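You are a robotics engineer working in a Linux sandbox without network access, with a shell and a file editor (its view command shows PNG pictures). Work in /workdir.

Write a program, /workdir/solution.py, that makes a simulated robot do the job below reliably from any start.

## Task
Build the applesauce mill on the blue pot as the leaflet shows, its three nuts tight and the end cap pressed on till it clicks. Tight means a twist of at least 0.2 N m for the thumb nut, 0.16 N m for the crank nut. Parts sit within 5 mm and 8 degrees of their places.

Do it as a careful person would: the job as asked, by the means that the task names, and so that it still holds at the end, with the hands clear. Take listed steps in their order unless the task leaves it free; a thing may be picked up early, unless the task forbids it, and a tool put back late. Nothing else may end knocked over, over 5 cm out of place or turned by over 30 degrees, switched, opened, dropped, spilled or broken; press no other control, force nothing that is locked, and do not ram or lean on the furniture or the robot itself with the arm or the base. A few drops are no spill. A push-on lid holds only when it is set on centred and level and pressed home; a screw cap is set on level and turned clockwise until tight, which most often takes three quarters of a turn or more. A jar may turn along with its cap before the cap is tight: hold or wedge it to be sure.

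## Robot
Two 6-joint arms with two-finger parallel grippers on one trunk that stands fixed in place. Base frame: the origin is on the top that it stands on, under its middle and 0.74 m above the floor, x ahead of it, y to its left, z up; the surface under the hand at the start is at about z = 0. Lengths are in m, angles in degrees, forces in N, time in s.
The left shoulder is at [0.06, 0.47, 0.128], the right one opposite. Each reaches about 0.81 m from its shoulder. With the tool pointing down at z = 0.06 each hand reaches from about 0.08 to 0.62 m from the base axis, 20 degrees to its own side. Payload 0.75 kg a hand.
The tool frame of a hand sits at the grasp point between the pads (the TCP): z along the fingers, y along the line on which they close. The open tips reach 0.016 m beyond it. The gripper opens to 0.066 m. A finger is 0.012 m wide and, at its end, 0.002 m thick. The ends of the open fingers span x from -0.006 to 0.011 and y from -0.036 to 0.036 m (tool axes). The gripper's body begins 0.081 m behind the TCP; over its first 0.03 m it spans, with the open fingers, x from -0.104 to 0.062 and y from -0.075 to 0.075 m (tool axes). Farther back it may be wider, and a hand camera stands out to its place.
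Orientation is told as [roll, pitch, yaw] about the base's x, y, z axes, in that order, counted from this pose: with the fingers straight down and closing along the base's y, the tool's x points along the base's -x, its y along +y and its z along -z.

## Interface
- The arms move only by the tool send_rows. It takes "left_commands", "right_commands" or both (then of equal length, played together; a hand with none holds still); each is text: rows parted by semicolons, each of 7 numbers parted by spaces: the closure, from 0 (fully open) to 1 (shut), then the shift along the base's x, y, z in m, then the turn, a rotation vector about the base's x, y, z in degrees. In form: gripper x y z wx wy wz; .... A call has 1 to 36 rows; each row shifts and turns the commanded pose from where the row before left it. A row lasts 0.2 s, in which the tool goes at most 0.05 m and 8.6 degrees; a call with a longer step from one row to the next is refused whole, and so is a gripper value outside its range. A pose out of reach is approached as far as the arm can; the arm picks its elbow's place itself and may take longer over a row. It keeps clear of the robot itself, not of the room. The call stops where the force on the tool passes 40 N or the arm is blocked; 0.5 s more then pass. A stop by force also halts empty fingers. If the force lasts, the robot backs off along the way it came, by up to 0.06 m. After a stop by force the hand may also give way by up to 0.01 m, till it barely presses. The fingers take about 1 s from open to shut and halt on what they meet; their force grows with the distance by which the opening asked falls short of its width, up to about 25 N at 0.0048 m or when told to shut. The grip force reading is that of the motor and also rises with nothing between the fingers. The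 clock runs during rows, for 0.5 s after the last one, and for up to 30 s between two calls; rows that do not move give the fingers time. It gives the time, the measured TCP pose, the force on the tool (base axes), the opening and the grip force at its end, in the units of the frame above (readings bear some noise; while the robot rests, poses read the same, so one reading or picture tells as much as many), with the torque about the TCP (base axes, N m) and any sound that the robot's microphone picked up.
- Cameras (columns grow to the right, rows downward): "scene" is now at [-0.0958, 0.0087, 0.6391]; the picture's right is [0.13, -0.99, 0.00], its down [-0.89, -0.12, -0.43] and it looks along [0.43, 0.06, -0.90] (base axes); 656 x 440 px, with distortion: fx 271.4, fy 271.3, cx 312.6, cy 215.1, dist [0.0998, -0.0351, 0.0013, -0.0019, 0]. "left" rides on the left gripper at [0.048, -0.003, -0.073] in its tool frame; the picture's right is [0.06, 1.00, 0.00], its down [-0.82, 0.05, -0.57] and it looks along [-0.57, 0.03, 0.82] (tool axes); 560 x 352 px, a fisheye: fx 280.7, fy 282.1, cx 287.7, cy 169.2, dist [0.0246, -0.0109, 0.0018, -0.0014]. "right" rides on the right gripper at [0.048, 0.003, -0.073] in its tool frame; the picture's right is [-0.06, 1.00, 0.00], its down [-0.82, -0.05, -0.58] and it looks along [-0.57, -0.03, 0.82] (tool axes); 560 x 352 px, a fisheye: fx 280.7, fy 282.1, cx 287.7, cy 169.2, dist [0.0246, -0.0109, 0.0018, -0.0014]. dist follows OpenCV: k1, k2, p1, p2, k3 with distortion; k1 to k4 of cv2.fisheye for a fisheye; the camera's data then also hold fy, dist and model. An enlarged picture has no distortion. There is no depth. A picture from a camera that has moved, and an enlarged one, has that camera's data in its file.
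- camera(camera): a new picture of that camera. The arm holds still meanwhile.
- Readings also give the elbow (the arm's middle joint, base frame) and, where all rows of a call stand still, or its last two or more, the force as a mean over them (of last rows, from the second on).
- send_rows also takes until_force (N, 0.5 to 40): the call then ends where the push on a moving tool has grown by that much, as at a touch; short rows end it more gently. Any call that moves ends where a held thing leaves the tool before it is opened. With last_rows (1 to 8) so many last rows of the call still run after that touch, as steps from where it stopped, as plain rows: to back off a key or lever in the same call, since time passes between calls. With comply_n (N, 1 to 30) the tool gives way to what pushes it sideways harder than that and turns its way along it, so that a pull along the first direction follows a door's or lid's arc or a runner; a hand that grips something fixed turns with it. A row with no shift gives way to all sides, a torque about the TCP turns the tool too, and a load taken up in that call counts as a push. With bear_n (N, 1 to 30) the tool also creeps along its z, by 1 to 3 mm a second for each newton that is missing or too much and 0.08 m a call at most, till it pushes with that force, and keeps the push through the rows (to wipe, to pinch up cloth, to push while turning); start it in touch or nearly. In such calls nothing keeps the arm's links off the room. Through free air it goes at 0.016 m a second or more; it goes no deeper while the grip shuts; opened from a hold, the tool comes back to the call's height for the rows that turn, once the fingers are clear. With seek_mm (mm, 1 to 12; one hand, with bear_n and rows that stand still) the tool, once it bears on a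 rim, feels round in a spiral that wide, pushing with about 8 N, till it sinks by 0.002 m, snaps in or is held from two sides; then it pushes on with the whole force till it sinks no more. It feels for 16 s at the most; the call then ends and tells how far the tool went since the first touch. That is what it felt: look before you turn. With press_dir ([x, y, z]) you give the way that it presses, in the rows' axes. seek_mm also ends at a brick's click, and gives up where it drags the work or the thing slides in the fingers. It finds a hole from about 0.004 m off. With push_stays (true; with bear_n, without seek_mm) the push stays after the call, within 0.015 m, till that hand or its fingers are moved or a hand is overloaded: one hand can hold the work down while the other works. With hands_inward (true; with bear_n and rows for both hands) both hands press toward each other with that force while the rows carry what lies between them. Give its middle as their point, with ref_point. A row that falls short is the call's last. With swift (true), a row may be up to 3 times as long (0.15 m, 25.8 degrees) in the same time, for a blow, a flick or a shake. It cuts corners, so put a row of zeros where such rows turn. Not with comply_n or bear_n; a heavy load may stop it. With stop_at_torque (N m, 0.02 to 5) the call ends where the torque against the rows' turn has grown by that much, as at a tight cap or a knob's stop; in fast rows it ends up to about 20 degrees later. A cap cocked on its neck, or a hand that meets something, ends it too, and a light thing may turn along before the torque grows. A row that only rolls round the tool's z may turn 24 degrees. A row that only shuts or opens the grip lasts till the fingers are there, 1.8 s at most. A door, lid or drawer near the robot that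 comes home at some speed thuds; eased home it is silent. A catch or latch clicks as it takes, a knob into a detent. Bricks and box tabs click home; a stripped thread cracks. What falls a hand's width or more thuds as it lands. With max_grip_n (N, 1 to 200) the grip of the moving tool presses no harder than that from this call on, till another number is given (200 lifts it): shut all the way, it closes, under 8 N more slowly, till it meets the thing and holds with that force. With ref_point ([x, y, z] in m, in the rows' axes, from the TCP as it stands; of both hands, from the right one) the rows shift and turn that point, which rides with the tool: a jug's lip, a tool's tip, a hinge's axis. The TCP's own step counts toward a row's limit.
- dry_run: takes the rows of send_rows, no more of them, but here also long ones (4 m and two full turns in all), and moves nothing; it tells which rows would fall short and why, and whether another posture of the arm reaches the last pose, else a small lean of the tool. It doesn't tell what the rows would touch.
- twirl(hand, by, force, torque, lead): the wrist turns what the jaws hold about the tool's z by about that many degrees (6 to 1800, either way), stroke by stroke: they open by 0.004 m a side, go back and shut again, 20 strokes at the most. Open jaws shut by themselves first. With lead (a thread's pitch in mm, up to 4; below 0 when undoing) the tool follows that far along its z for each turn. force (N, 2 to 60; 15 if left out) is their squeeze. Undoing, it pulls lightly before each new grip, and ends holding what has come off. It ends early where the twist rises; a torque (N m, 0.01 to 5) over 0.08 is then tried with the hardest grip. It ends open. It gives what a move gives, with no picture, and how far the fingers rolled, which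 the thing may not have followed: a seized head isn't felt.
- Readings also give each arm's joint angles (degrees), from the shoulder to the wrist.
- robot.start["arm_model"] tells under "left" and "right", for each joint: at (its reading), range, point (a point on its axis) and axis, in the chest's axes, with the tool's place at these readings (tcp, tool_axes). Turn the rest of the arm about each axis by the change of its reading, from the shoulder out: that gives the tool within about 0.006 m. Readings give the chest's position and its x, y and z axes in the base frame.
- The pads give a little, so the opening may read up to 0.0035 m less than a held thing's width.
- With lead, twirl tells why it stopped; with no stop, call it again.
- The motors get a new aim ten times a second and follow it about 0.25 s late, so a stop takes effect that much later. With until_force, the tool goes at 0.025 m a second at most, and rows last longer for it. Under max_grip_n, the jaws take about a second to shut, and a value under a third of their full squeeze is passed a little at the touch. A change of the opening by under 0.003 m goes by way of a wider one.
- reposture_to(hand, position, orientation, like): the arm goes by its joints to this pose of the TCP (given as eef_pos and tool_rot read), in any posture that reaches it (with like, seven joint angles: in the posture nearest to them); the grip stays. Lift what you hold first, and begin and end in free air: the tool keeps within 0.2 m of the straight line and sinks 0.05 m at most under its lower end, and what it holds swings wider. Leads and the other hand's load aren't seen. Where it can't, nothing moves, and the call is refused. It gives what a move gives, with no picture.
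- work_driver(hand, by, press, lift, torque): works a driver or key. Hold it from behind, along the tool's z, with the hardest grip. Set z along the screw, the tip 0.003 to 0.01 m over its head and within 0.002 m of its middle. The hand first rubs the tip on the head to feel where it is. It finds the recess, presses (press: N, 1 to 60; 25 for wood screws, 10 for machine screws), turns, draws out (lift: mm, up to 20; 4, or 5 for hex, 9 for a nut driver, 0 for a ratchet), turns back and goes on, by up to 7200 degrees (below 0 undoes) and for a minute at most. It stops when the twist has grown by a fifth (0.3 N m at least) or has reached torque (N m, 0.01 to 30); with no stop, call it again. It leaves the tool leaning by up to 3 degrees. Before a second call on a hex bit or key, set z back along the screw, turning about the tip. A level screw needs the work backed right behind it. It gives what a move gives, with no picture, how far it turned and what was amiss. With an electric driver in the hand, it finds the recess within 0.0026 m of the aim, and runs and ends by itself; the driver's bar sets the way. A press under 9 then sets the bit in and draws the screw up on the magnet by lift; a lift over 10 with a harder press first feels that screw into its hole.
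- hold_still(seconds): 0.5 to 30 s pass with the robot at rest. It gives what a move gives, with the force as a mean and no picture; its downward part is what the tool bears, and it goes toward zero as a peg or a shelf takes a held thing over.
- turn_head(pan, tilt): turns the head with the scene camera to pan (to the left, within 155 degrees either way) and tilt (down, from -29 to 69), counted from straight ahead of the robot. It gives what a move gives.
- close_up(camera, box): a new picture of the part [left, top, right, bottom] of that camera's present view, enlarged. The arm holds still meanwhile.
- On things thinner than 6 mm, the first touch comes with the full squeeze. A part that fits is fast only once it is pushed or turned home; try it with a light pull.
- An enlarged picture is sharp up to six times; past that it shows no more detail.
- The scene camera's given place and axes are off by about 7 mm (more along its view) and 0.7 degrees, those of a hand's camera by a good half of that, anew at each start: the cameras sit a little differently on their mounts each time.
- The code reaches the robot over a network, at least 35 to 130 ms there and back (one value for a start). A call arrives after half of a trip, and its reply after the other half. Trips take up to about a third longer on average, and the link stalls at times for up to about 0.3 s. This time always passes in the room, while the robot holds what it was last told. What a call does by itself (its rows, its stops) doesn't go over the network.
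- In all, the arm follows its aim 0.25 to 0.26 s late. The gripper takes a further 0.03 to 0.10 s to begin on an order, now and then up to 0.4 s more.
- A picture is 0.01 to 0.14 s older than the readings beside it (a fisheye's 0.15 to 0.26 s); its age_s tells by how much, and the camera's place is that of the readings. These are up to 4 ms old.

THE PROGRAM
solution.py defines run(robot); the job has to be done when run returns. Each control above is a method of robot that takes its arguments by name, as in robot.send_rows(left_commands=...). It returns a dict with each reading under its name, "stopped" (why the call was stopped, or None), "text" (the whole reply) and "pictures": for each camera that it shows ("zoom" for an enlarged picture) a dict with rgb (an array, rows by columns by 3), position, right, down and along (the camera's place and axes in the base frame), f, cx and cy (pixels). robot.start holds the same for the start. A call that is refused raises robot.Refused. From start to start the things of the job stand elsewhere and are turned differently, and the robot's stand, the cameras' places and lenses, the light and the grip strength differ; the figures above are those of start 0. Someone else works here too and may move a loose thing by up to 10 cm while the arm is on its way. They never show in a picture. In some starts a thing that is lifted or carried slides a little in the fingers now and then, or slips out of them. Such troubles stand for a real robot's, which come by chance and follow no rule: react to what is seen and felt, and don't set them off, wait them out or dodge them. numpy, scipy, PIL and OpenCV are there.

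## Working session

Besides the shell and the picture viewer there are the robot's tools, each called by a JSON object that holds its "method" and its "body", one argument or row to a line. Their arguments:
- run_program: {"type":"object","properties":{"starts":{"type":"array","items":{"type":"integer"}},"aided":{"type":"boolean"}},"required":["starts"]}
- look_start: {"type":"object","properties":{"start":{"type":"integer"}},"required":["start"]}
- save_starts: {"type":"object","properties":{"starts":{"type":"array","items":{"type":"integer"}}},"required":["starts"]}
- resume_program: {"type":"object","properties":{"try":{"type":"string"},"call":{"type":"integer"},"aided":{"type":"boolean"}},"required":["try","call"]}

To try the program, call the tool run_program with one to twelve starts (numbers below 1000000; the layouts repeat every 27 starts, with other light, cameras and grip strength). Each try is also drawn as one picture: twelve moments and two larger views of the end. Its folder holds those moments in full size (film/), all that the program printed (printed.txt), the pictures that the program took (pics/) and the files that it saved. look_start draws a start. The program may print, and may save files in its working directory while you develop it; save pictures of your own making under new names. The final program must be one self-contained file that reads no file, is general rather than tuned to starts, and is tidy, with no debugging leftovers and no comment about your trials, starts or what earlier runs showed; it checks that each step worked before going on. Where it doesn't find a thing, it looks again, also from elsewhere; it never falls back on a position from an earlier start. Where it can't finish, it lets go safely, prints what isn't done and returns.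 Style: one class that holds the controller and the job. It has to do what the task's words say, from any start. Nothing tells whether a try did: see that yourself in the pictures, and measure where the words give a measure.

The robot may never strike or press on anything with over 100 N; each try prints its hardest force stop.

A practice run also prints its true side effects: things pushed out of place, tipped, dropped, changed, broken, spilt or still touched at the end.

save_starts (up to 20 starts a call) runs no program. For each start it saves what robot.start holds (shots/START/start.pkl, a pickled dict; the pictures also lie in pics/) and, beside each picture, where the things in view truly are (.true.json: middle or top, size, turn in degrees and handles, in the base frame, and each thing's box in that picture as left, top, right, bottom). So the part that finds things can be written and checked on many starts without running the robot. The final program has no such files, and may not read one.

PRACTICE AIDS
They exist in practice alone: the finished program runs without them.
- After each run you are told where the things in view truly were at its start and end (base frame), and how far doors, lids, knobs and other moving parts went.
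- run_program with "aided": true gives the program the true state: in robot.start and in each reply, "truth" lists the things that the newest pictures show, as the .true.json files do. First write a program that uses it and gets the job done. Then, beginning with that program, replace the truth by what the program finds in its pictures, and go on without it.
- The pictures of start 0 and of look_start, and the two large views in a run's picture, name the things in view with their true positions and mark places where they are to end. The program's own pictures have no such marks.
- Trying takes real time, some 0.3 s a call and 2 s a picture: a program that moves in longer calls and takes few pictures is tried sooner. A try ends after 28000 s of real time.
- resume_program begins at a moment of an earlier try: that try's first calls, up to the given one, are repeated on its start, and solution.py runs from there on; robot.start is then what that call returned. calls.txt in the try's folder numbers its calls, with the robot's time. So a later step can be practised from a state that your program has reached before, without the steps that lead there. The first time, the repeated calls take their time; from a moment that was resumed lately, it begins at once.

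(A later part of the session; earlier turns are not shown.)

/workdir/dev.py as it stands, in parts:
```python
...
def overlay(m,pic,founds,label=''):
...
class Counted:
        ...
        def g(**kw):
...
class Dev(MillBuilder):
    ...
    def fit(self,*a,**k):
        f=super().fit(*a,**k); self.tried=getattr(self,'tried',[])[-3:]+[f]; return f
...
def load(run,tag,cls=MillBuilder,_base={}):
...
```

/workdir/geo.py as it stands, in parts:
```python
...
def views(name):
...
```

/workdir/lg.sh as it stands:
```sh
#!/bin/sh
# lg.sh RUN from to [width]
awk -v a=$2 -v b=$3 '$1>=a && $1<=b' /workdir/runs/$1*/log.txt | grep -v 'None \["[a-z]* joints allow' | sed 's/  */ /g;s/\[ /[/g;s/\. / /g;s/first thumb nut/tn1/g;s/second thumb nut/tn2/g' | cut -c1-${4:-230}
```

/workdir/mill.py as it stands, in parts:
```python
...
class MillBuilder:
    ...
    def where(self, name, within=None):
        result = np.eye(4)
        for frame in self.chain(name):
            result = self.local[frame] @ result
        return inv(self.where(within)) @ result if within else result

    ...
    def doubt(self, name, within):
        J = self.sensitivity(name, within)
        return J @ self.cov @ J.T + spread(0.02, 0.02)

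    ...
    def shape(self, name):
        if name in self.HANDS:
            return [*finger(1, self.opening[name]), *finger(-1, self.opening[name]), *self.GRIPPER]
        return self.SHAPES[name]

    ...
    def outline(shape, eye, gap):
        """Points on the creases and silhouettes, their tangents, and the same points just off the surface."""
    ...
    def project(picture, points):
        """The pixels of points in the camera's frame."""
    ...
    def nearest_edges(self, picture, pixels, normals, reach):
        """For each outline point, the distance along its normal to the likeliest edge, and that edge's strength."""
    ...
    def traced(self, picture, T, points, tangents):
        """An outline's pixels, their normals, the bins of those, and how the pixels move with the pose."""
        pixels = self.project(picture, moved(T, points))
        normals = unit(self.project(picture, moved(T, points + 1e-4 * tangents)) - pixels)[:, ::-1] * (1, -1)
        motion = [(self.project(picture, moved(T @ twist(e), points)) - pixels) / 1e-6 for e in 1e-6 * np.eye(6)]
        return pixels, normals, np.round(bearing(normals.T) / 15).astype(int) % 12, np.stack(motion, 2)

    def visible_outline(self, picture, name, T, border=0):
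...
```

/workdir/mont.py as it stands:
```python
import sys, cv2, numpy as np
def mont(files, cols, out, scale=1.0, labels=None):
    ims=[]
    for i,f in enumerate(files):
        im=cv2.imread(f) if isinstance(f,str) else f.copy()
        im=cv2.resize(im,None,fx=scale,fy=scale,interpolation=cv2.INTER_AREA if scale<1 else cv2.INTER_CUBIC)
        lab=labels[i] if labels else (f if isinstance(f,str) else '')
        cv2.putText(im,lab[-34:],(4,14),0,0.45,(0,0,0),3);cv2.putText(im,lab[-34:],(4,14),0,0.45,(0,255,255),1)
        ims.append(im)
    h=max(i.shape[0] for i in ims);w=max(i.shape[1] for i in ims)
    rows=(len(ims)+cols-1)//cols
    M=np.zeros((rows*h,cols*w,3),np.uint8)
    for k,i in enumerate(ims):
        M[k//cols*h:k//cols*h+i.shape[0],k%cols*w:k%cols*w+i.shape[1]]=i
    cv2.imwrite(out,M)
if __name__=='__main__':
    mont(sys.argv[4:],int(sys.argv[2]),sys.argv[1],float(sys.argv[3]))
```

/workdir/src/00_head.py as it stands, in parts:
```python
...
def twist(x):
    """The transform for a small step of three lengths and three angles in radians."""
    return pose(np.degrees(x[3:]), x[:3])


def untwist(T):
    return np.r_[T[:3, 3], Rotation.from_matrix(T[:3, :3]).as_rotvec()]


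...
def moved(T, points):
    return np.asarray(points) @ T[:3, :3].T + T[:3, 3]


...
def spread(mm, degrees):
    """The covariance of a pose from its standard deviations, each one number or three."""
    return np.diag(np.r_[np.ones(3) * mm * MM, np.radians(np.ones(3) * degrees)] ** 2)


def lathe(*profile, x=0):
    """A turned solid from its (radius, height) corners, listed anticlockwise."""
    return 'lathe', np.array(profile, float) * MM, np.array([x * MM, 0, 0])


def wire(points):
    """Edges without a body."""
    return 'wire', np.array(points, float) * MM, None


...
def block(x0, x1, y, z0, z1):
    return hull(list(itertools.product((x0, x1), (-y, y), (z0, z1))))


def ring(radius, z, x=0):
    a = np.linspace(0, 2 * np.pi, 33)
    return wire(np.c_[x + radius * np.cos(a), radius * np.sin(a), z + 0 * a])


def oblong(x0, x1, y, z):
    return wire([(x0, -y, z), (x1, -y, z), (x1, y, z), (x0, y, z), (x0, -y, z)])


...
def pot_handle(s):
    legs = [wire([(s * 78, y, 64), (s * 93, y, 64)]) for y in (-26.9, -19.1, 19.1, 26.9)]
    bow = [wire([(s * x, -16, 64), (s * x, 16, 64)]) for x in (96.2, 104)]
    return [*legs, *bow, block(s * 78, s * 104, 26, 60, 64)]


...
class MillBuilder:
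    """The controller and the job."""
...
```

View /workdir/v/b.jpg

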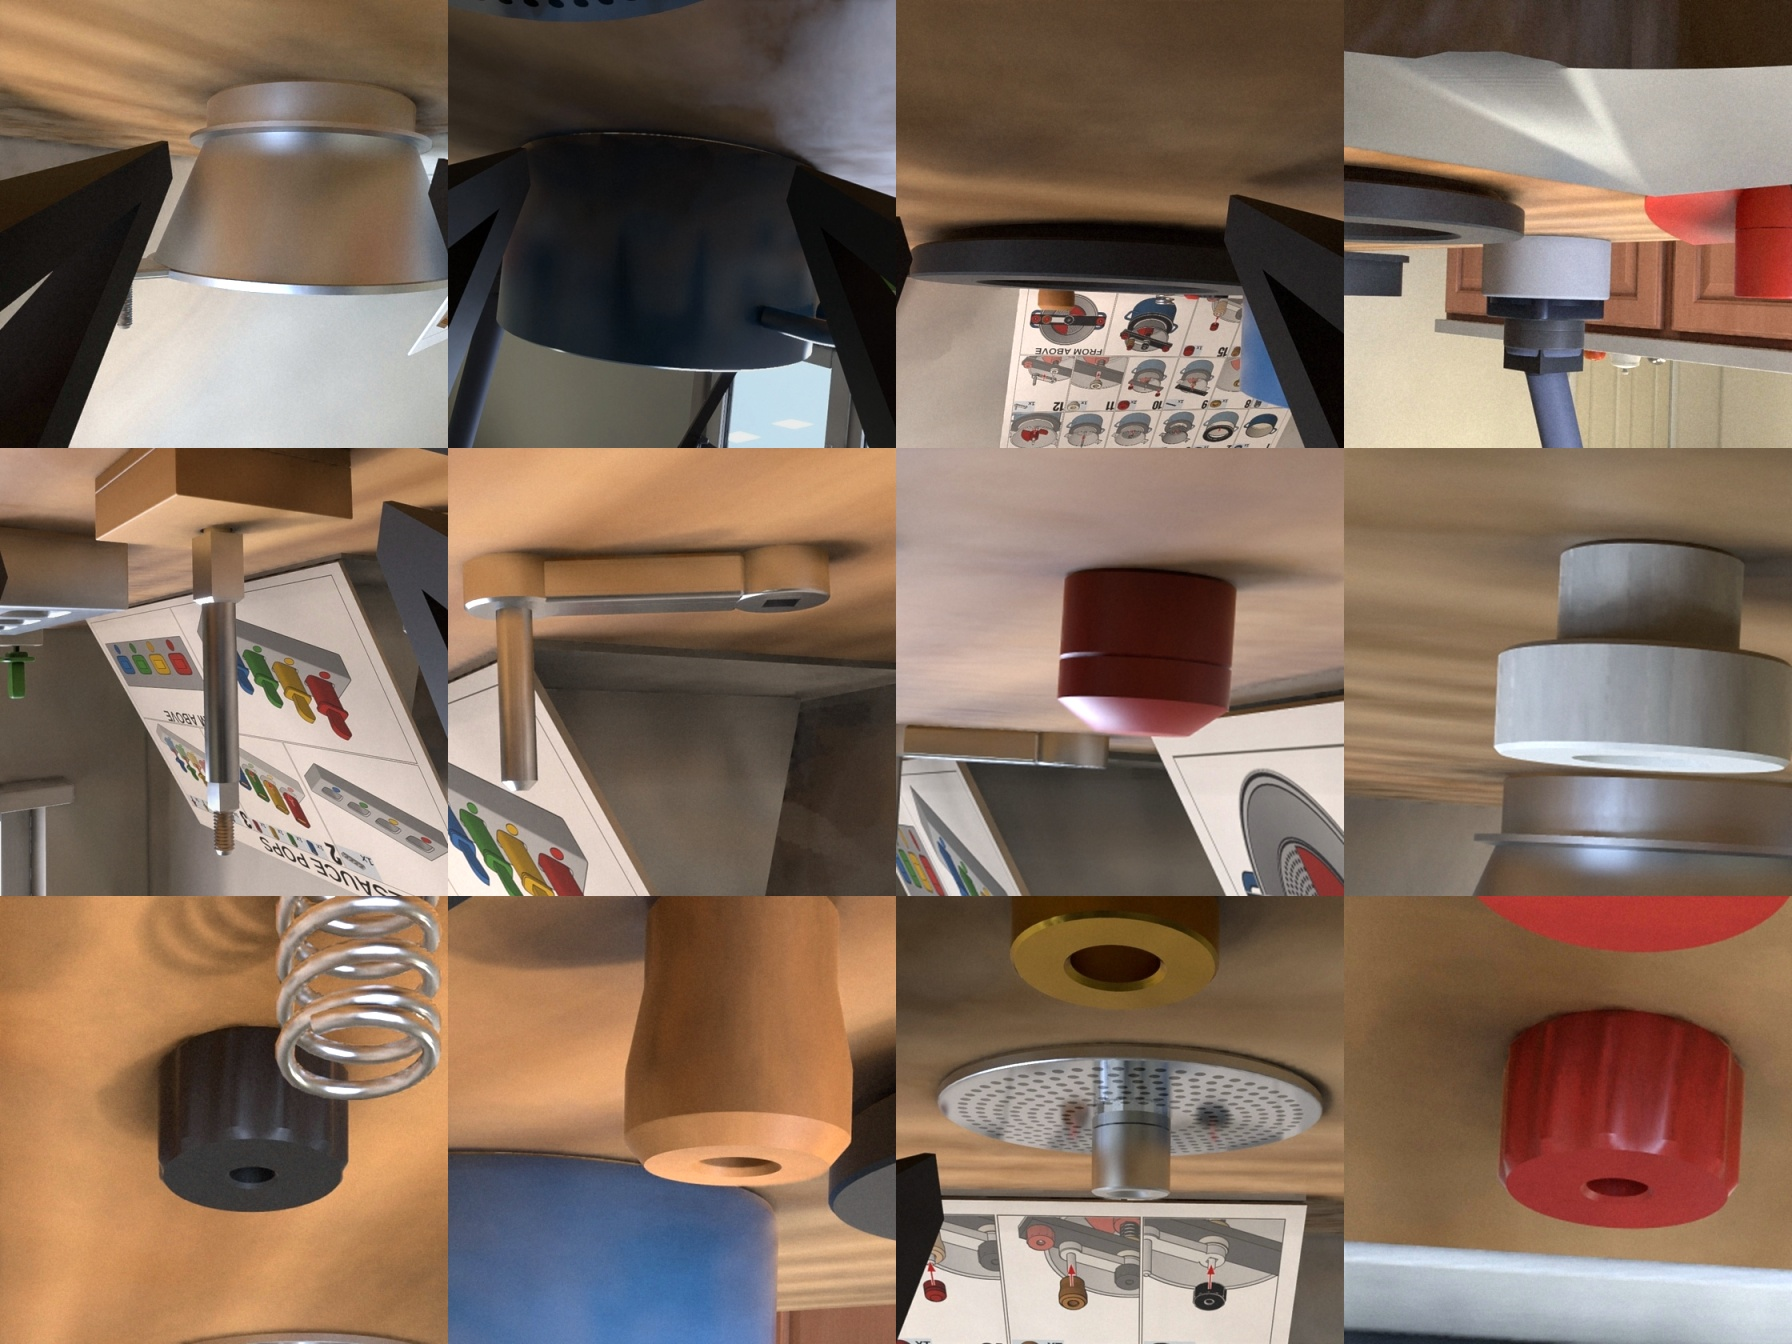

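View /workdir/v/a.jpg

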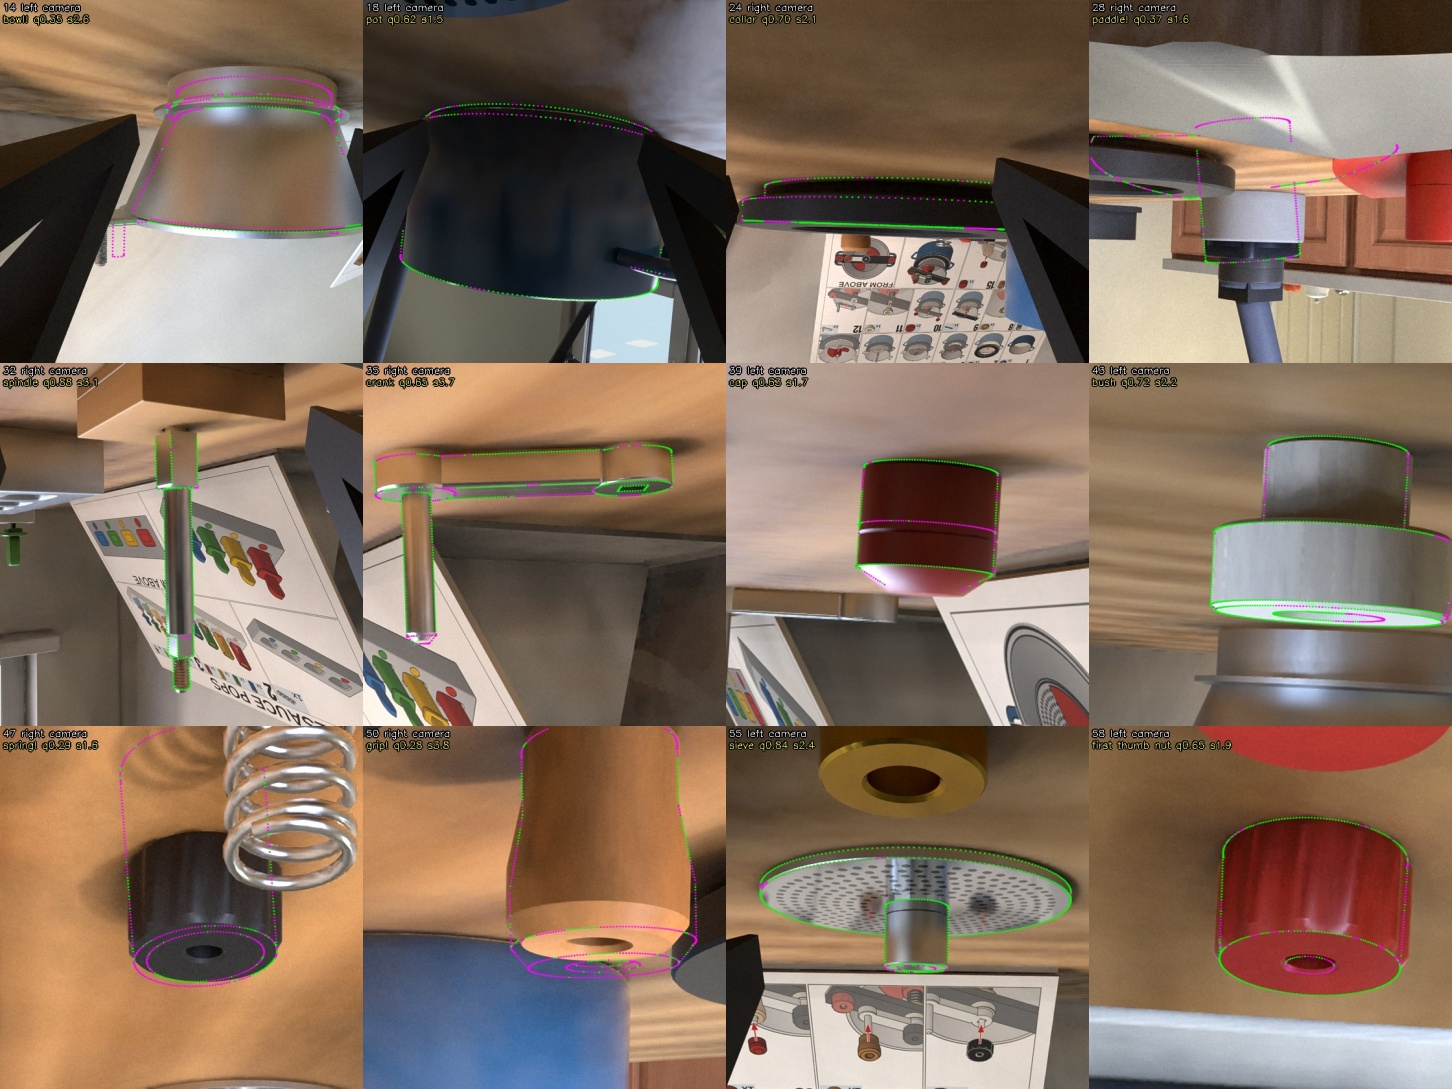

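```bash
cd /workdir && cat > t_shape.py <<'E'
from dev import *
from mont import mont
from scipy.spatial import cKDTree
def refine(name,make,p0,sd,views,loose=spread(3,1.),out='v/a.jpg',cols=3,others={}):
    p0=np.array(p0,float); p=p0.copy(); sd=np.ones(len(p))*sd; ms=[load(*v) for v in views]; Ts=[]; S=dict(MillBuilder.SHAPES,**others)
    for m in ms:
        m.SHAPES=S; S[name]=make(*p); c=m.pic['camera']; m.C=m.doubt(name,c)+loose; m.T0=m.where(name,c)
        Ts.append(max((m.fit(m.pic,name,m.T0,m.C) for _ in range(3)),key=lambda f:f['quality'])['pose'])
    for reach in (6,6,5,4,4,3,3,2,2,2):
        n=len(p); H=np.zeros((n+6*len(ms),)*2); g=np.zeros(len(H)); H[:n,:n]=np.diag(1/sd**2); g[:n]=(p0-p)/sd**2; ims=[]
        for k,(m,T) in enumerate(zip(ms,Ts)):
            S[name]=make(*p); o=m.visible_outline(m.pic,name,T); px,nr,_,mo=m.traced(m.pic,T,*o); off,st=m.nearest_edges(m.pic,px,nr,reach)
            J=np.zeros((len(px),len(H))); sl=slice(n+6*k,n+6*k+6); J[:,sl]=np.einsum('ij,ijk->ik',nr,mo); eye=inv(T)[:3,3]
            def pos(q):
                P,Tg,_=m.outline(make(*q),eye,2e-4); i=cKDTree(np.c_[P,.003*Tg]).query(np.c_[o[0],.003*o[1]])[1]
                Q=P[i]+((o[0]-P[i])*Tg[i]).sum(1)[:,None]*Tg[i]; return ((m.project(m.pic,moved(T,Q))-px)*nr).sum(1)
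            for j in range(n): e=np.eye(n)[j]*.1; J[:,j]=(pos(p+e)-pos(p-e))/.2
            w=st/(1+(2*off/reach)**2)**2*min(1,100/len(px))/.4**2
            H+=J.T@(w[:,None]*J); g+=J.T@(w*off); H[sl,sl]+=inv(m.C); g[sl]+=inv(m.C)@untwist(inv(T)@m.T0)
            sup=st*(abs(off)<1.3); ims.append(overlay(m,m.pic,[(name,dict(pixels=px,support=sup,quality=sup.mean(),surprise=0))],str(views[k])))
        d=np.linalg.solve(H,g); p+=d[:n]; Ts=[T@twist(d[n+6*k:n+6*k+6]) for k,T in enumerate(Ts)]
    print(name,p.round(2),'sd',np.sqrt(np.diag(inv(H))[:n]).round(2)); 
    if out: mont(ims,min(cols,len(ims)),out,1,['']*len(ims))
    return ims
E
./lg.sh 013_start0 0 400 150 | grep -E 'PIC|PICK' | head -90
```

```text
1 0 PIC 1 left left q0.96 s1.5 n244
2 0 PIC 2 right right q0.98 s1.5 n238
6 16 PIC 6 scene 
7 16 PIC 7 scene pot q0.88 s2.0 n947
8 16 PIC 8 scene collar q0.92 s2.3 n618
9 16 PIC 9 scene bowl q0.69 s1.7 n1235
10 16 PIC 10 scene bar q0.96 s0.9 n481; holder q0.89 s1.8 n160; crank q0.75 s1.4 n45; spindle q0.60 s0.5 n53
11 16 PIC 11 scene leaflet q0.81 s3.2 n333
11 16 PICK collar right tilt 0
13 24 PIC 13 right collar q0.91 s1.1 n377
15 27 PIC 15 right collar q0.86 s1.1 n286
22 34 PIC 22 right collar q0.83 s1.2 n258
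24 41 PIC 24 right pot q0.83 s1.7 n80; collar q0.84 s0.6 n168
26 42 PIC 26 right pot q0.73 s0.8 n75; collar q0.82 s0.4 n240
31 47 PIC 31 right pot q0.75 s0.2 n53; collar q0.84 s1.0 n166
34 50 PIC 34 right pot q0.69 s0.7 n92; collar q0.87 s0.6 n254
36 59 PIC 36 scene pot q0.82 s0.4 n345; collar q0.96 s1.6 n605
36 59 PICK bowl left tilt 21
38 62 PIC 38 left bowl q0.82 s1.6 n605
40 65 PIC 40 left bowl q0.79 s0.8 n547
47 73 PIC 47 left bowl q0.75 s1.7 n294
49 78 PIC 49 left pot q0.80 s3.3 n50; collar q0.93 s2.2 n99; bowl q0.84 s0.8 n296
51 80 PIC 51 left pot q0.89 s0.9 n49; collar q0.94 s2.2 n80; bowl q0.84 s0.5 n297
60 89 PIC 60 left pot q0.88 s1.0 n53; collar* q0.98 s4.0 n47; bowl q0.84 s0.9 n296
63 92 PIC 63 left pot q0.77 s1.7 n76; collar q0.99 s1.6 n46; bowl* q0.88 s2.8 n366
65 99 PIC 65 scene pot q0.81 s1.3 n253; collar* q0.93 s3.7 n215; bowl* q0.81 s3.1 n836
65 99 PICK sieve left tilt 0
68 109 PIC 68 left sieve q0.92 s1.8 n390
70 111 PIC 70 left sieve q0.89 s0.9 n410
77 119 PIC 77 left sieve q0.84 s0.2 n318
79 126 PIC 79 left bowl q0.83 s1.9 n182; sieve q0.87 s1.5 n109
81 127 PIC 81 left sieve q0.81 s1.4 n291
90 136 PIC 90 left bowl q0.96 s0.6 n61; sieve q0.87 s0.5 n238
93 139 PIC 93 left bowl q0.91 s1.2 n76; sieve q0.89 s1.0 n315
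96 148 PIC 96 scene pot q0.84 s0.6 n223; collar q0.94 s0.4 n250; bowl q0.70 s0.8 n677; sieve q0.88 s1.2 n273
96 148 PICK spindle right tilt 30
98 154 PIC 98 right holder q0.93 s0.9 n95; crank q0.79 s1.8 n252; spindle q0.76 s1.9 n309
100 157 PIC 100 right spindle q0.78 s1.1 n360
108 166 PIC 108 right spindle q0.70 s1.5 n279
110 172 PIC 110 right bowl q0.86 s2.8 n176; sieve q0.83 s2.4 n142; spindle q0.82 s2.0 n102
112 174 PIC 112 right bowl q0.85 s0.4 n131; sieve q0.87 s3.0 n138; spindle* q0.78 s2.4 n233
121 183 PIC 121 right bowl q0.85 s1.8 n99; sieve q0.85 s3.3 n169; spindle q0.80 s0.9 n168
124 186 PIC 124 right bowl q0.84 s1.3 n172; sieve q0.80 s0.7 n94; spindle q0.82 s0.7 n236
127 196 PIC 127 scene pot q0.74 s1.8 n150; collar q0.88 s1.1 n123; bowl q0.72 s3.0 n855; sieve q0.83 s0.7 n219; spindle q0.84 s1.6 n226
127 196 PICK paddle right tilt 0
129 205 PIC 129 right paddle q0.76 s0.8 n448; cap q0.73 s1.2 n17
131 207 PIC 131 right paddle q0.74 s0.6 n580
139 216 PIC 139 right paddle q0.69 s0.7 n520
141 221 PIC 141 right paddle q0.69 s0.5 n504
145 226 PICK paddle left tilt 0
150 246 PIC 150 left paddle q0.83 s1.5 n420
152 248 PIC 152 left paddle q0.70 s0.6 n592
160 257 PIC 160 left paddle q0.69 s0.5 n489
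162 262 PIC 162 left bowl q0.87 s1.5 n224; paddle q0.81 s0.5 n203
164 264 PIC 164 left bowl q0.82 s0.7 n258; sieve q0.89 s2.1 n39; paddle q0.74 s0.6 n392
185 289 PIC 185 left bowl q0.91 s0.3 n113; sieve q0.90 s1.6 n121; spindle q0.92 s1.1 n119; paddle q0.82 s0.5 n246
188 292 PIC 188 left bowl q0.92 s0.8 n134; sieve q0.89 s1.1 n164; spindle q0.88 s0.3 n166; paddle q0.81 s0.5 n331
191 302 PIC 191 scene pot q0.83 s0.9 n206; collar q0.92 s0.6 n257; bowl q0.75 s0.9 n705; sieve q0.85 s1.8 n111; spindle q0.86 s1.1 n153; paddle q0.77 
191 302 PICK spring right tilt 0
193 309 PIC 193 right crank nut q0.78 s1.3 n66; spring q0.69 s2.0 n219
195 312 PIC 195 right spring q0.48 s0.6 n497
204 321 PIC 204 right spring q0.55 s2.9 n363
206 329 PIC 206 right spring* q0.68 s1.2 n326
210 335 PICK spring left tilt 0
215 356 PIC 215 left grip q0.74 s0.2 n18; spring q0.53 s2.5 n207
217 358 PIC 217 left spring q0.64 s1.4 n483
225 367 PIC 225 left spring q0.71 s0.9 n376
227 371 PIC 227 left bowl q0.89 s1.3 n300; sieve q0.91 s1.1 n84; spindle q0.84 s0.8 n66; paddle q0.85 s1.2 n121; spring q0.85 s1.9 n97
229 373 PIC 229 left bowl q0.92 s0.8 n104; sieve q0.88 s1.0 n101; spindle q0.90 s0.6 n139; paddle q0.77 s0.7 n258; spring q0.70 s1.3 n261
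242 388 PIC 242 left bowl q0.82 s1.5 n54; sieve q0.72 s2.4 n137; spindle* q0.90 s1.0 n162; paddle q0.78 s2.0 n235; spring q0.89 s0.7 n89
245 391 PIC 245 left bowl q0.96 s4.7 n111; sieve* q0.98 s2.1 n83; spindle* q0.82 s1.8 n236; paddle q0.76 s1.7 n362; spring q0.96 s1.6 n132
248 400 PIC 248 scene pot q0.77 s1.1 n169; collar q0.85 s0.8 n161; bowl q0.75 s1.2 n791; sieve* q0.86 s2.1 n44; spindle q0.81 s5.0 n124; paddle* q0.84
248 400 PICK washer left tilt 0
250 408 PIC 250 left leaflet q0.88 s3.3 n44; tn2 q0.73 s1.0 n78; washer q0.88 s1.8 n387
252 410 PIC 252 left washer q0.88 s1.5 n809
259 417 PIC 259 left washer q0.82 s0.9 n655
261 422 PIC 261 left bowl q0.86 s1.4 n296; sieve q0.96 s3.1 n53; spindle* q0.80 s1.8 n70; paddle! q0.80 s6.4 n101; spring* q0.94 s3.4 n38; washer q0.9
263 424 PIC 263 left bowl q0.92 s1.5 n144; sieve* q0.83 s1.1 n99; spindle q0.46 s2.2 n116; paddle* q0.78 s1.9 n234; spring* q0.98 s2.2 n59; washer q0.
269 430 PIC 269 left bowl q0.91 s0.9 n268; sieve q0.92 s2.2 n73; spindle q0.78 s3.0 n60; paddle q0.83 s2.4 n189; spring q0.97 s4.0 n41; washer q0.87 s
272 433 PIC 272 left bowl q0.88 s1.1 n258; sieve* q0.84 s0.9 n98; spindle* q0.73 s3.0 n64; paddle q0.49 s2.2 n185; spring* q0.99 s2.5 n79; washer! q0.
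274 441 PIC 274 scene pot q0.81 s1.1 n46; collar q0.97 s2.1 n34; bowl q0.83 s1.9 n601; sieve! q0.29 s1.0 n67; spindle q0.71 s2.5 n98; paddle* q0.88 s3
274 441 PICK bar right tilt 0
276 449 PIC 276 right bar q0.96 s2.1 n317
278 451 PIC 278 right bar q0.95 s0.9 n407
283 457 PIC 283 right bar q0.93 s1.5 n381
285 462 PIC 285 right bar q0.89 s0.8 n379
289 469 PICK bar left tilt 0
294 490 PIC 294 left bar q0.92 s2.0 n320
296 492 PIC 296 left bar q0.92 s0.5 n403
303 500 PIC 303 left bar q0.91 s0.7 n384
```

```bash
cd /workdir && export OMP_NUM_THREADS=1 && python3 - <<'E'
import json
for t in json.load(open('shots/0/pics/000_scene.true.json'))['things']: print({k:v for k,v in t.items() if k in('name','size','foot_top_z','yaw','handles','mass')})
from t_shape import *
def bowl(rf,rfl,z1,z2,r1,r2,z3,r3,ri,rb,zb,rl,zl,zs): 
    def lug(s):
        stud = lathe((0, 80), (3, 80), (3, zs-.6), (0, zs), x=s * 90)
        edge = wire([(s * 78, -16, 80), (s * 104, -16, 80), (s * 104, 16, 80), (s * 78, 16, 80)])
        return [block(s * 77, s * 104, 16, 76, 80), edge, stud]
    return [lathe((rl,0),(rf,0),(rf,z1),(rfl,z1),(rfl,z2),(r1,z2),(r2,z3),(r3,z3),(r3,80),(ri,80),(rb,zb),(rb,zl),(rl,zl)),*lug(1),*lug(-1)]
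refine('bowl',bowl,(53,59.5,18,20.5,54,77,76.5,79,74.7,48.9,13,41,4,101),(2,2,.01,2,2,2,2,1,1,1,3,1,.01,.01),[('014_start9',14),('013_start0',38),('013_start0',9),('013_start0',63),('013_start0',65),('013_start0',47)],spread(3,1))
E
```

```text
{'name': 'enamel pot', 'size': [0.213, 0.154, 0.08], 'yaw': -85.0, 'foot_top_z': [0.0, 0.08]}
{'name': 'pot collar', 'size': [0.164, 0.164, 0.018], 'yaw': -99.0, 'foot_top_z': [0.0, 0.018]}
{'name': 'mill bowl', 'size': [0.208, 0.156, 0.101], 'yaw': -90.0, 'foot_top_z': [0.0, 0.101]}
{'name': 'sieve disc', 'size': [0.095, 0.095, 0.022], 'yaw': -102.0, 'foot_top_z': [0.0, 0.022]}
{'name': 'spindle', 'size': [0.011, 0.011, 0.109], 'yaw': -70.0, 'foot_top_z': [0.005, 0.114]}
{'name': 'sweep paddle', 'size': [0.09, 0.09, 0.04], 'yaw': 174.0, 'foot_top_z': [0.0, 0.04]}
{'name': 'spring', 'size': [0.018, 0.018, 0.023], 'yaw': -32.0, 'foot_top_z': [0.0, 0.023]}
{'name': 'thrust washer', 'size': [0.026, 0.026, 0.007], 'yaw': 20.0, 'foot_top_z': [0.0, 0.007]}
{'name': 'bridge bar', 'size': [0.208, 0.032, 0.01], 'yaw': -94.0, 'foot_top_z': [0.0, 0.01]}
{'name': 'bearing bush', 'size': [0.026, 0.026, 0.018], 'yaw': -37.0, 'foot_top_z': [0.0, 0.018]}
{'name': 'crank', 'size': [0.082, 0.022, 0.05], 'yaw': -1.0, 'foot_top_z': [0.0, 0.05]}
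{'name': 'wooden grip', 'size': [0.027, 0.026, 0.031], 'yaw': -53.0, 'foot_top_z': [0.0, 0.031]}
{'name': 'thumb nut', 'size': [0.026, 0.026, 0.014], 'yaw': 120.0, 'foot_top_z': [0.0, 0.014]}
{'name': 'thumb nut', 'size': [0.026, 0.026, 0.014], 'yaw': 147.0, 'foot_top_z': [0.0, 0.014]}
{'name': 'crank nut', 'size': [0.028, 0.028, 0.015], 'yaw': 45.0, 'foot_top_z': [0.0, 0.015]}
{'name': 'end cap', 'size': [0.018, 0.018, 0.016], 'yaw': 94.0, 'foot_top_z': [0.0, 0.016]}
bowl [ 53.69  60.31  18.    20.18  55.08  78.32  76.98  79.63  75.23  49.5   13.    41.2    4.   101.  ] sd [0.09 0.07 0.01 0.08 0.1  0.13 0.05 0.05 0.05 0.07 3.   0.04 0.01 0.01]
```

View /workdir/v/a.jpg

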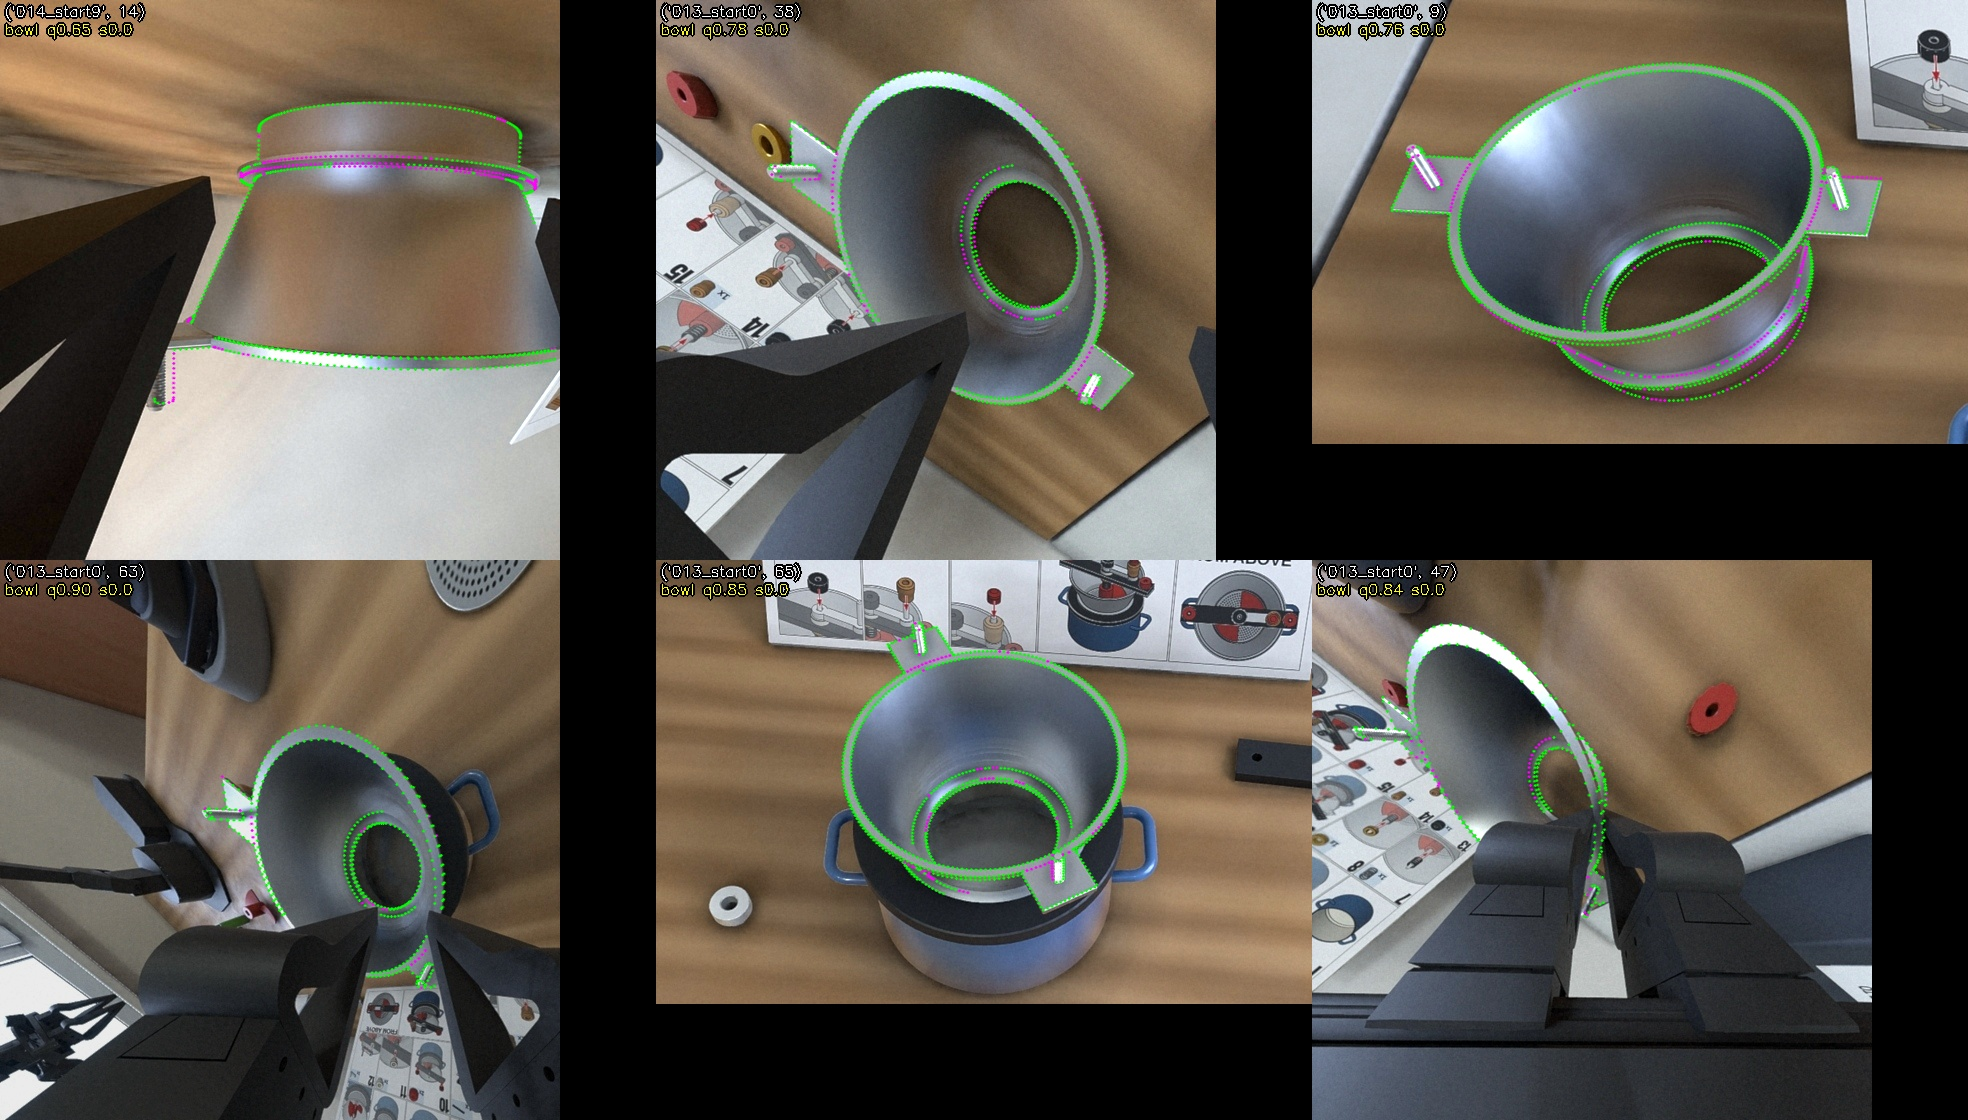

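```bash
cd /workdir && export OMP_NUM_THREADS=1 && ./lg.sh 013_start3 0 400 100 | grep -E 'PIC' | head -22; python3 - <<'E'
from t_shape import *
def bowl(r3,ri,rb,rl,zl,zt,xs,rs,zs,yl,rt,zc): 
    def lug(s):
        stud = lathe((0, 80), (rs, 80), (rs, zc),(rt,zs), (0, zs), x=s * xs)
        edge = wire([(s * 79, -yl, 80), (s * 104, -yl, 80), (s * 104, yl, 80), (s * 79, yl, 80)])
        return [block(s * 76.5, s * 104, 16, 76.5, 80.1), block(s*76,s*81,16,79,80.6),edge, stud]
    return [lathe((rl,0),(53.4,0),(53.4,18),(60,18),(60,20.2),(54.8,20.2),(78,77),(r3,77),(r3,zt),(ri,zt),(rb,13),(rb,zl),(rl,zl)),*lug(1),*lug(-1)]
for V in ([('013_start0',n) for n in (9,38,40,47,49,51,60,63,65)],[('013_start0',n) for n in (9,65,96,127,191)]):
  refine('bowl',bowl,(79.3,75,49,41,4,80,90,3,101,16,2.2,100.2),(1,1,1,1,.01,1,1,.3,.5,.5,.5,.5),V,spread(3,1),out=None)
E
```

```text
1 0 PIC 1 left left q0.97 s1.7 n233
2 0 PIC 2 right right q0.74 s2.9 n229
6 15 PIC 6 scene 
7 15 PIC 7 scene pot q0.86 s1.6 n842
8 15 PIC 8 scene collar q0.91 s2.0 n614; grip q0.82 s1.5 n92
9 15 PIC 9 scene bowl q0.67 s2.2 n1230
10 15 PIC 10 scene bar q0.99 s0.6 n481; crank q0.80 s0.6 n245
11 15 PIC 11 scene leaflet! q0.84 s6.2 n369
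11 15 PICK collar right tilt 0
13 24 PIC 13 right collar q0.93 s0.8 n388
15 27 PIC 15 right collar q0.86 s1.0 n299
22 34 PIC 22 right collar q0.87 s1.8 n284
24 40 PIC 24 right pot q0.81 s2.1 n78; collar q0.86 s1.7 n186
26 42 PIC 26 right pot q0.65 s1.3 n70; collar q0.87 s0.5 n264
31 47 PIC 31 right pot q0.73 s0.6 n55; collar q0.87 s4.6 n186
34 50 PIC 34 right pot q0.74 s1.3 n90; collar q0.91 s0.7 n270
37 59 PIC 37 scene pot q0.81 s1.0 n284; collar q0.95 s4.6 n600
37 59 PICK bowl left tilt 21
39 63 PIC 39 left bowl q0.78 s1.3 n599
41 65 PIC 41 left bowl q0.81 s0.6 n418
49 74 PIC 49 left bowl q0.76 s1.6 n322
51 80 PIC 51 left pot q0.82 s1.8 n43; collar q0.88 s1.6 n101; bowl q0.81 s1.0 n322
bowl [ 79.56  75.18  49.53  41.21   4.    79.95  89.96   2.46 100.89  15.78   2.39 100.61] sd [0.04 0.04 0.06 0.04 0.01 0.04 0.06 0.04 0.07 0.06 0.07 0.17]
bowl [ 79.08  74.78  49.21  41.11   4.    79.95  90.33   2.98 101.35  15.91   2.16 100.47] sd [0.04 0.04 0.06 0.07 0.01 0.06 0.08 0.04 0.16 0.04 0.08 0.15]
```

```bash
cd /workdir && export OMP_NUM_THREADS=1 && python3 - <<'E'
from t_shape import *
ims=[]
for v,b in ((('014_start9',35),(0,100,500,450)),(('014_start9',32),(200,350,360,520)),(('014_start9',55),(220,230,380,400)),(('014_start9',62),None),(('013_start0',303),None),(('013_start0',108),None)):
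    r=load(*v).pic['rgb']; r=cv2.cvtColor(np.clip(r*min(3,235/np.percentile(r,99)),0,255).astype(np.uint8),cv2.COLOR_RGB2BGR)
    if b: r=r[b[1]:b[3],b[0]:b[2]]; s=min(656/r.shape[1],560/r.shape[0]); r=cv2.resize(r,None,fx=s,fy=s,interpolation=cv2.INTER_CUBIC)[::-1,::-1]
    ims.append(r)
mont(ims,3,'v/a.jpg',1,['']*6)
E
```

```text
(no output)
```

View /workdir/v/a.jpg

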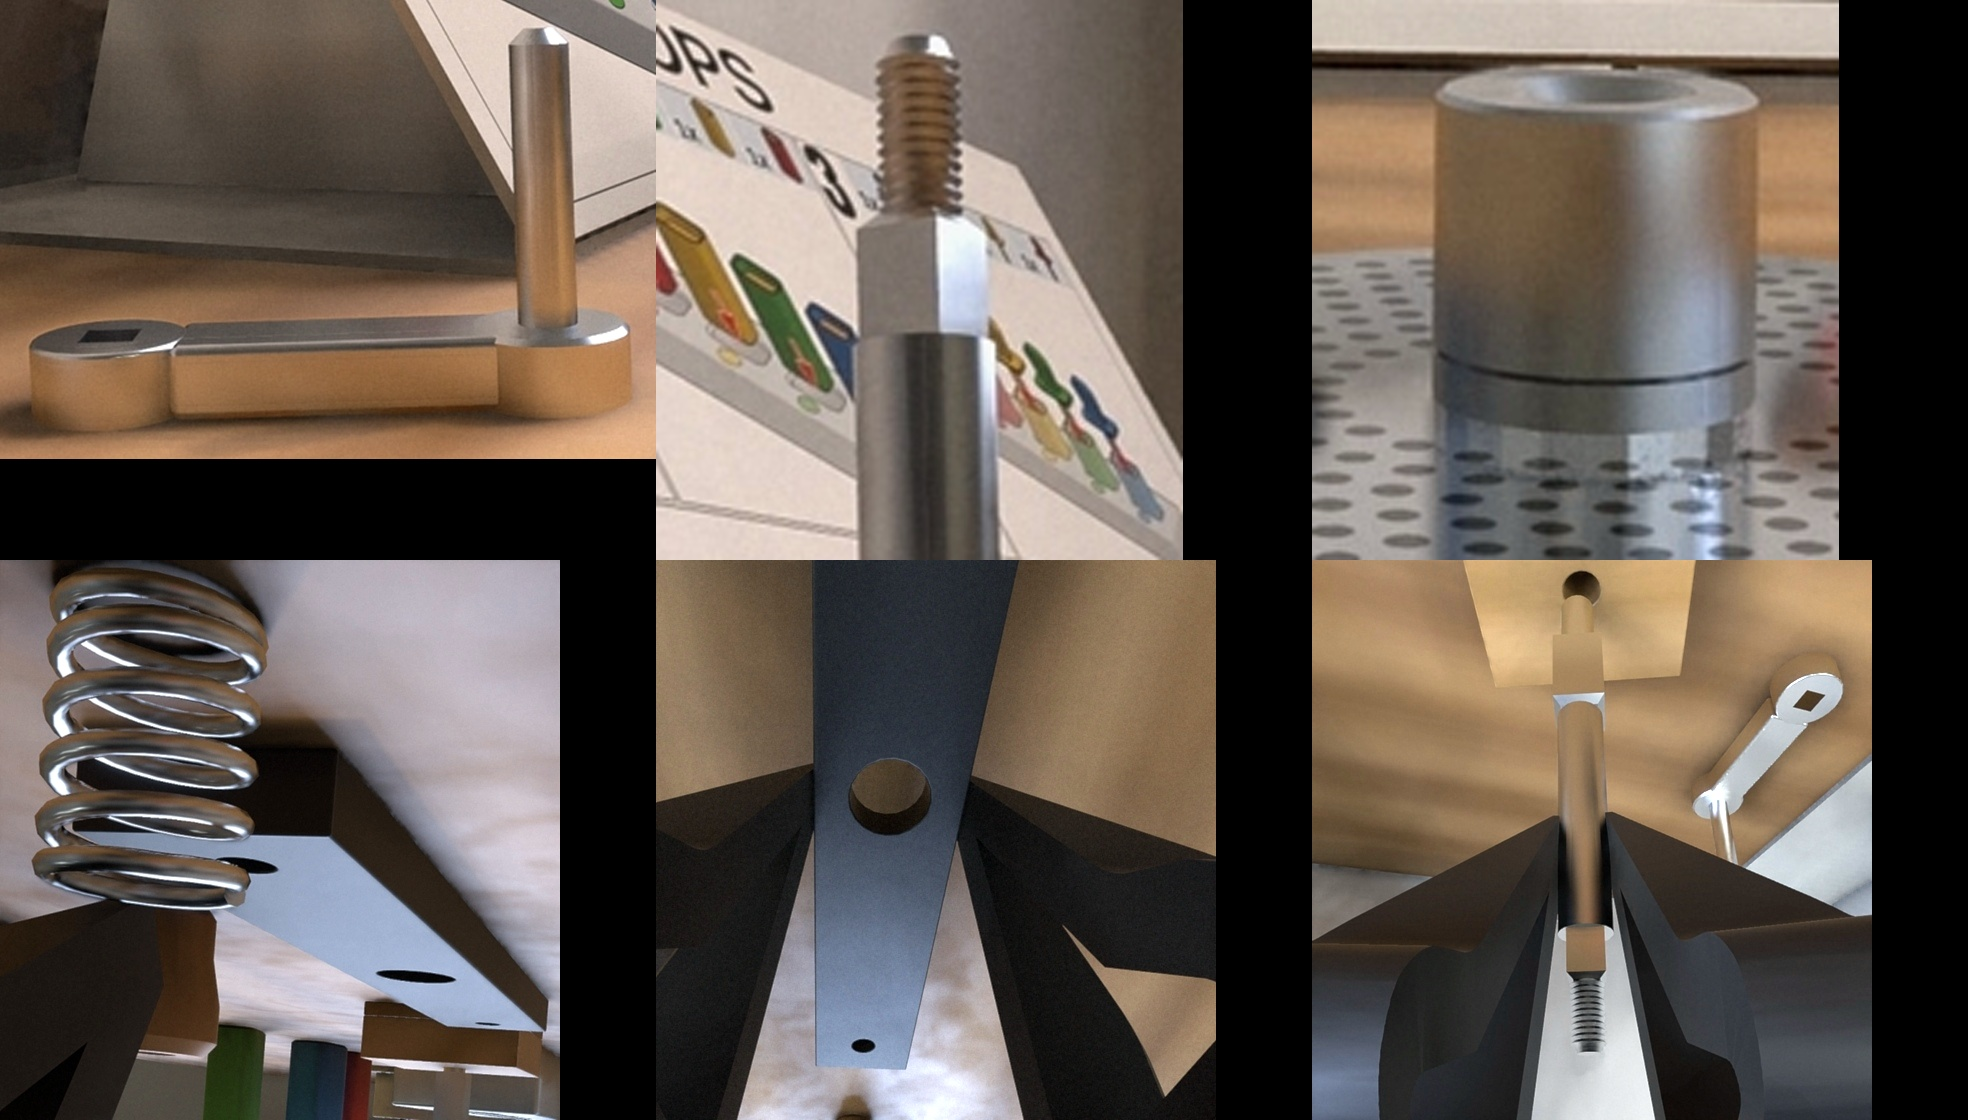

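```bash
cd /workdir && export OMP_NUM_THREADS=1 && python3 - <<'E'
from t_shape import *
import re
ims=[]
def crank(rh,zh,w,za,xp,rp,zc,rt,q):
    return [lathe((0, 0), (rh, 0), (rh, zh), (0, zh)), oblong(-q, q, q, zh+.01), block(10.5, 56, w+.2, 0, za+.15), block(48,56,w,0,za+.5),
                  *[wire([(8, y, z), (52, y, z)]) for y in (-w, w) for z in (0, za)],
                  lathe((0, 0), (rh, 0), (rh, za), (rp, za), (rp, zc), (rt, 50), (0, 50), x=xp)]
ims+=refine('crank',crank,(11,9,8,9,60,4,48,2,3.7),(.1,1,1,1,.05,.3,1,1,.3),[('014_start9',35),('013_start0',98),('013_start0',108),('013_start3',10)],spread(3,1.5))
ims+=refine('cap',lambda r,zg,z1,r2,z2:[lathe((0, 0), (r, 0), (9, z1), (r2, z2), (0, 16)), ring(9.05, zg)],(9,8.5,13,5,15.6),1,[('014_start9',39)])
ims+=refine('bush',lambda r,z,z1,r1,r2:[lathe((5.3, 0), (r, 0), (r, z), (13, z), (13, z1), (r1, 18), (r2, 18), (5.3, 17.2))],(7.9,9.6,17.5,12.5,6.1),.5,[('014_start9',43)])
ims+=refine('collar',lambda a,b,z,c:[lathe((a, 0), (b, 0), (b, z), (c, z), (c, 18), (a, 18))],(53.7,72,6,82),(1,2,1,.1),[('014_start9',24),('013_start0',13),('013_start0',8)])
ims+=refine('pot',lambda a,b,z,c,d,e:[lathe((0, 0), (a, 0), (b, z), (b, 80), (c, 80), (c, 10), (d, e), (0, e)),*pot_handle(1), *pot_handle(-1)],(73,77,4,73.5,69,5.3),(2,.1,2,1,2,2),[('014_start9',18),('013_start0',7),('013_start3',7)])
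mont(ims,4,'v/a.jpg',.72,['']*12)
d=pickle.load(open('runs/014_start14/dry.pkl','rb')); m=load('014_start14',7)
f=m.finger+(0,.02,0); P=np.vstack([m.body,f,f*(1,-1,1)]); data=[]
for r,t,a,T,txt,tm in d:
    k=re.search(r'row (\d+)',txt); k=int(k.group(1)) if k else None
    if k: data+=[(1,T[k]),(0,T[k-1])]
    else: data+=[(0,T[-1])]
best=[]
for b in np.arange(0,1.2,.1):
  for top in (.06,.08,.1,.15):
   for rc in (.05,.06,.07,.08):
    v=[]
    for c,T in data:
        Q=moved(T,P); rr=norm(Q[:,:2]-m.shoulder['left'][:2],axis=1); v.append((rr+b*np.minimum(Q[:,2],top)).min())
    v=np.array(v); c=np.array([x[0] for x in data])>0; best.append((v[c].max()-v[~c].min(),b,top,v[c].max(),v[~c].min()))
for x in sorted(set(best))[:5]: print(np.round(x,4)*[1e3,1,1e3,1e3,1e3])
E
```

```text
crank [10.98  9.22  7.4   9.08 60.    4.02 47.9   2.01  3.74] sd [0.02 0.04 0.06 0.04 0.05 0.01 0.08 0.07 0.04]
cap [ 8.99  8.58 12.92  5.41 15.53] sd [0.03 0.02 0.02 0.05 0.03]
bush [ 7.91  9.52 17.45 12.7   6.09] sd [0.02 0.01 0.01 0.04 0.04]
collar [53.74 69.99  6.54 82.07] sd [0.07 0.27 0.06 0.1 ]
pot [73.95 77.02  3.23 73.52 69.12  5.14] sd [0.24 0.05 0.09 0.05 0.17 0.36]
[ 42.5   0.7 100.  150.1 107.6]
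[ 43.5   0.9  80.  152.1 108.6]
[ 44.5   0.6 100.  143.7  99.2]
[ 45.7   0.5 150.  144.1  98.4]
[ 46.    0.8  80.  149.1 103.2]
```

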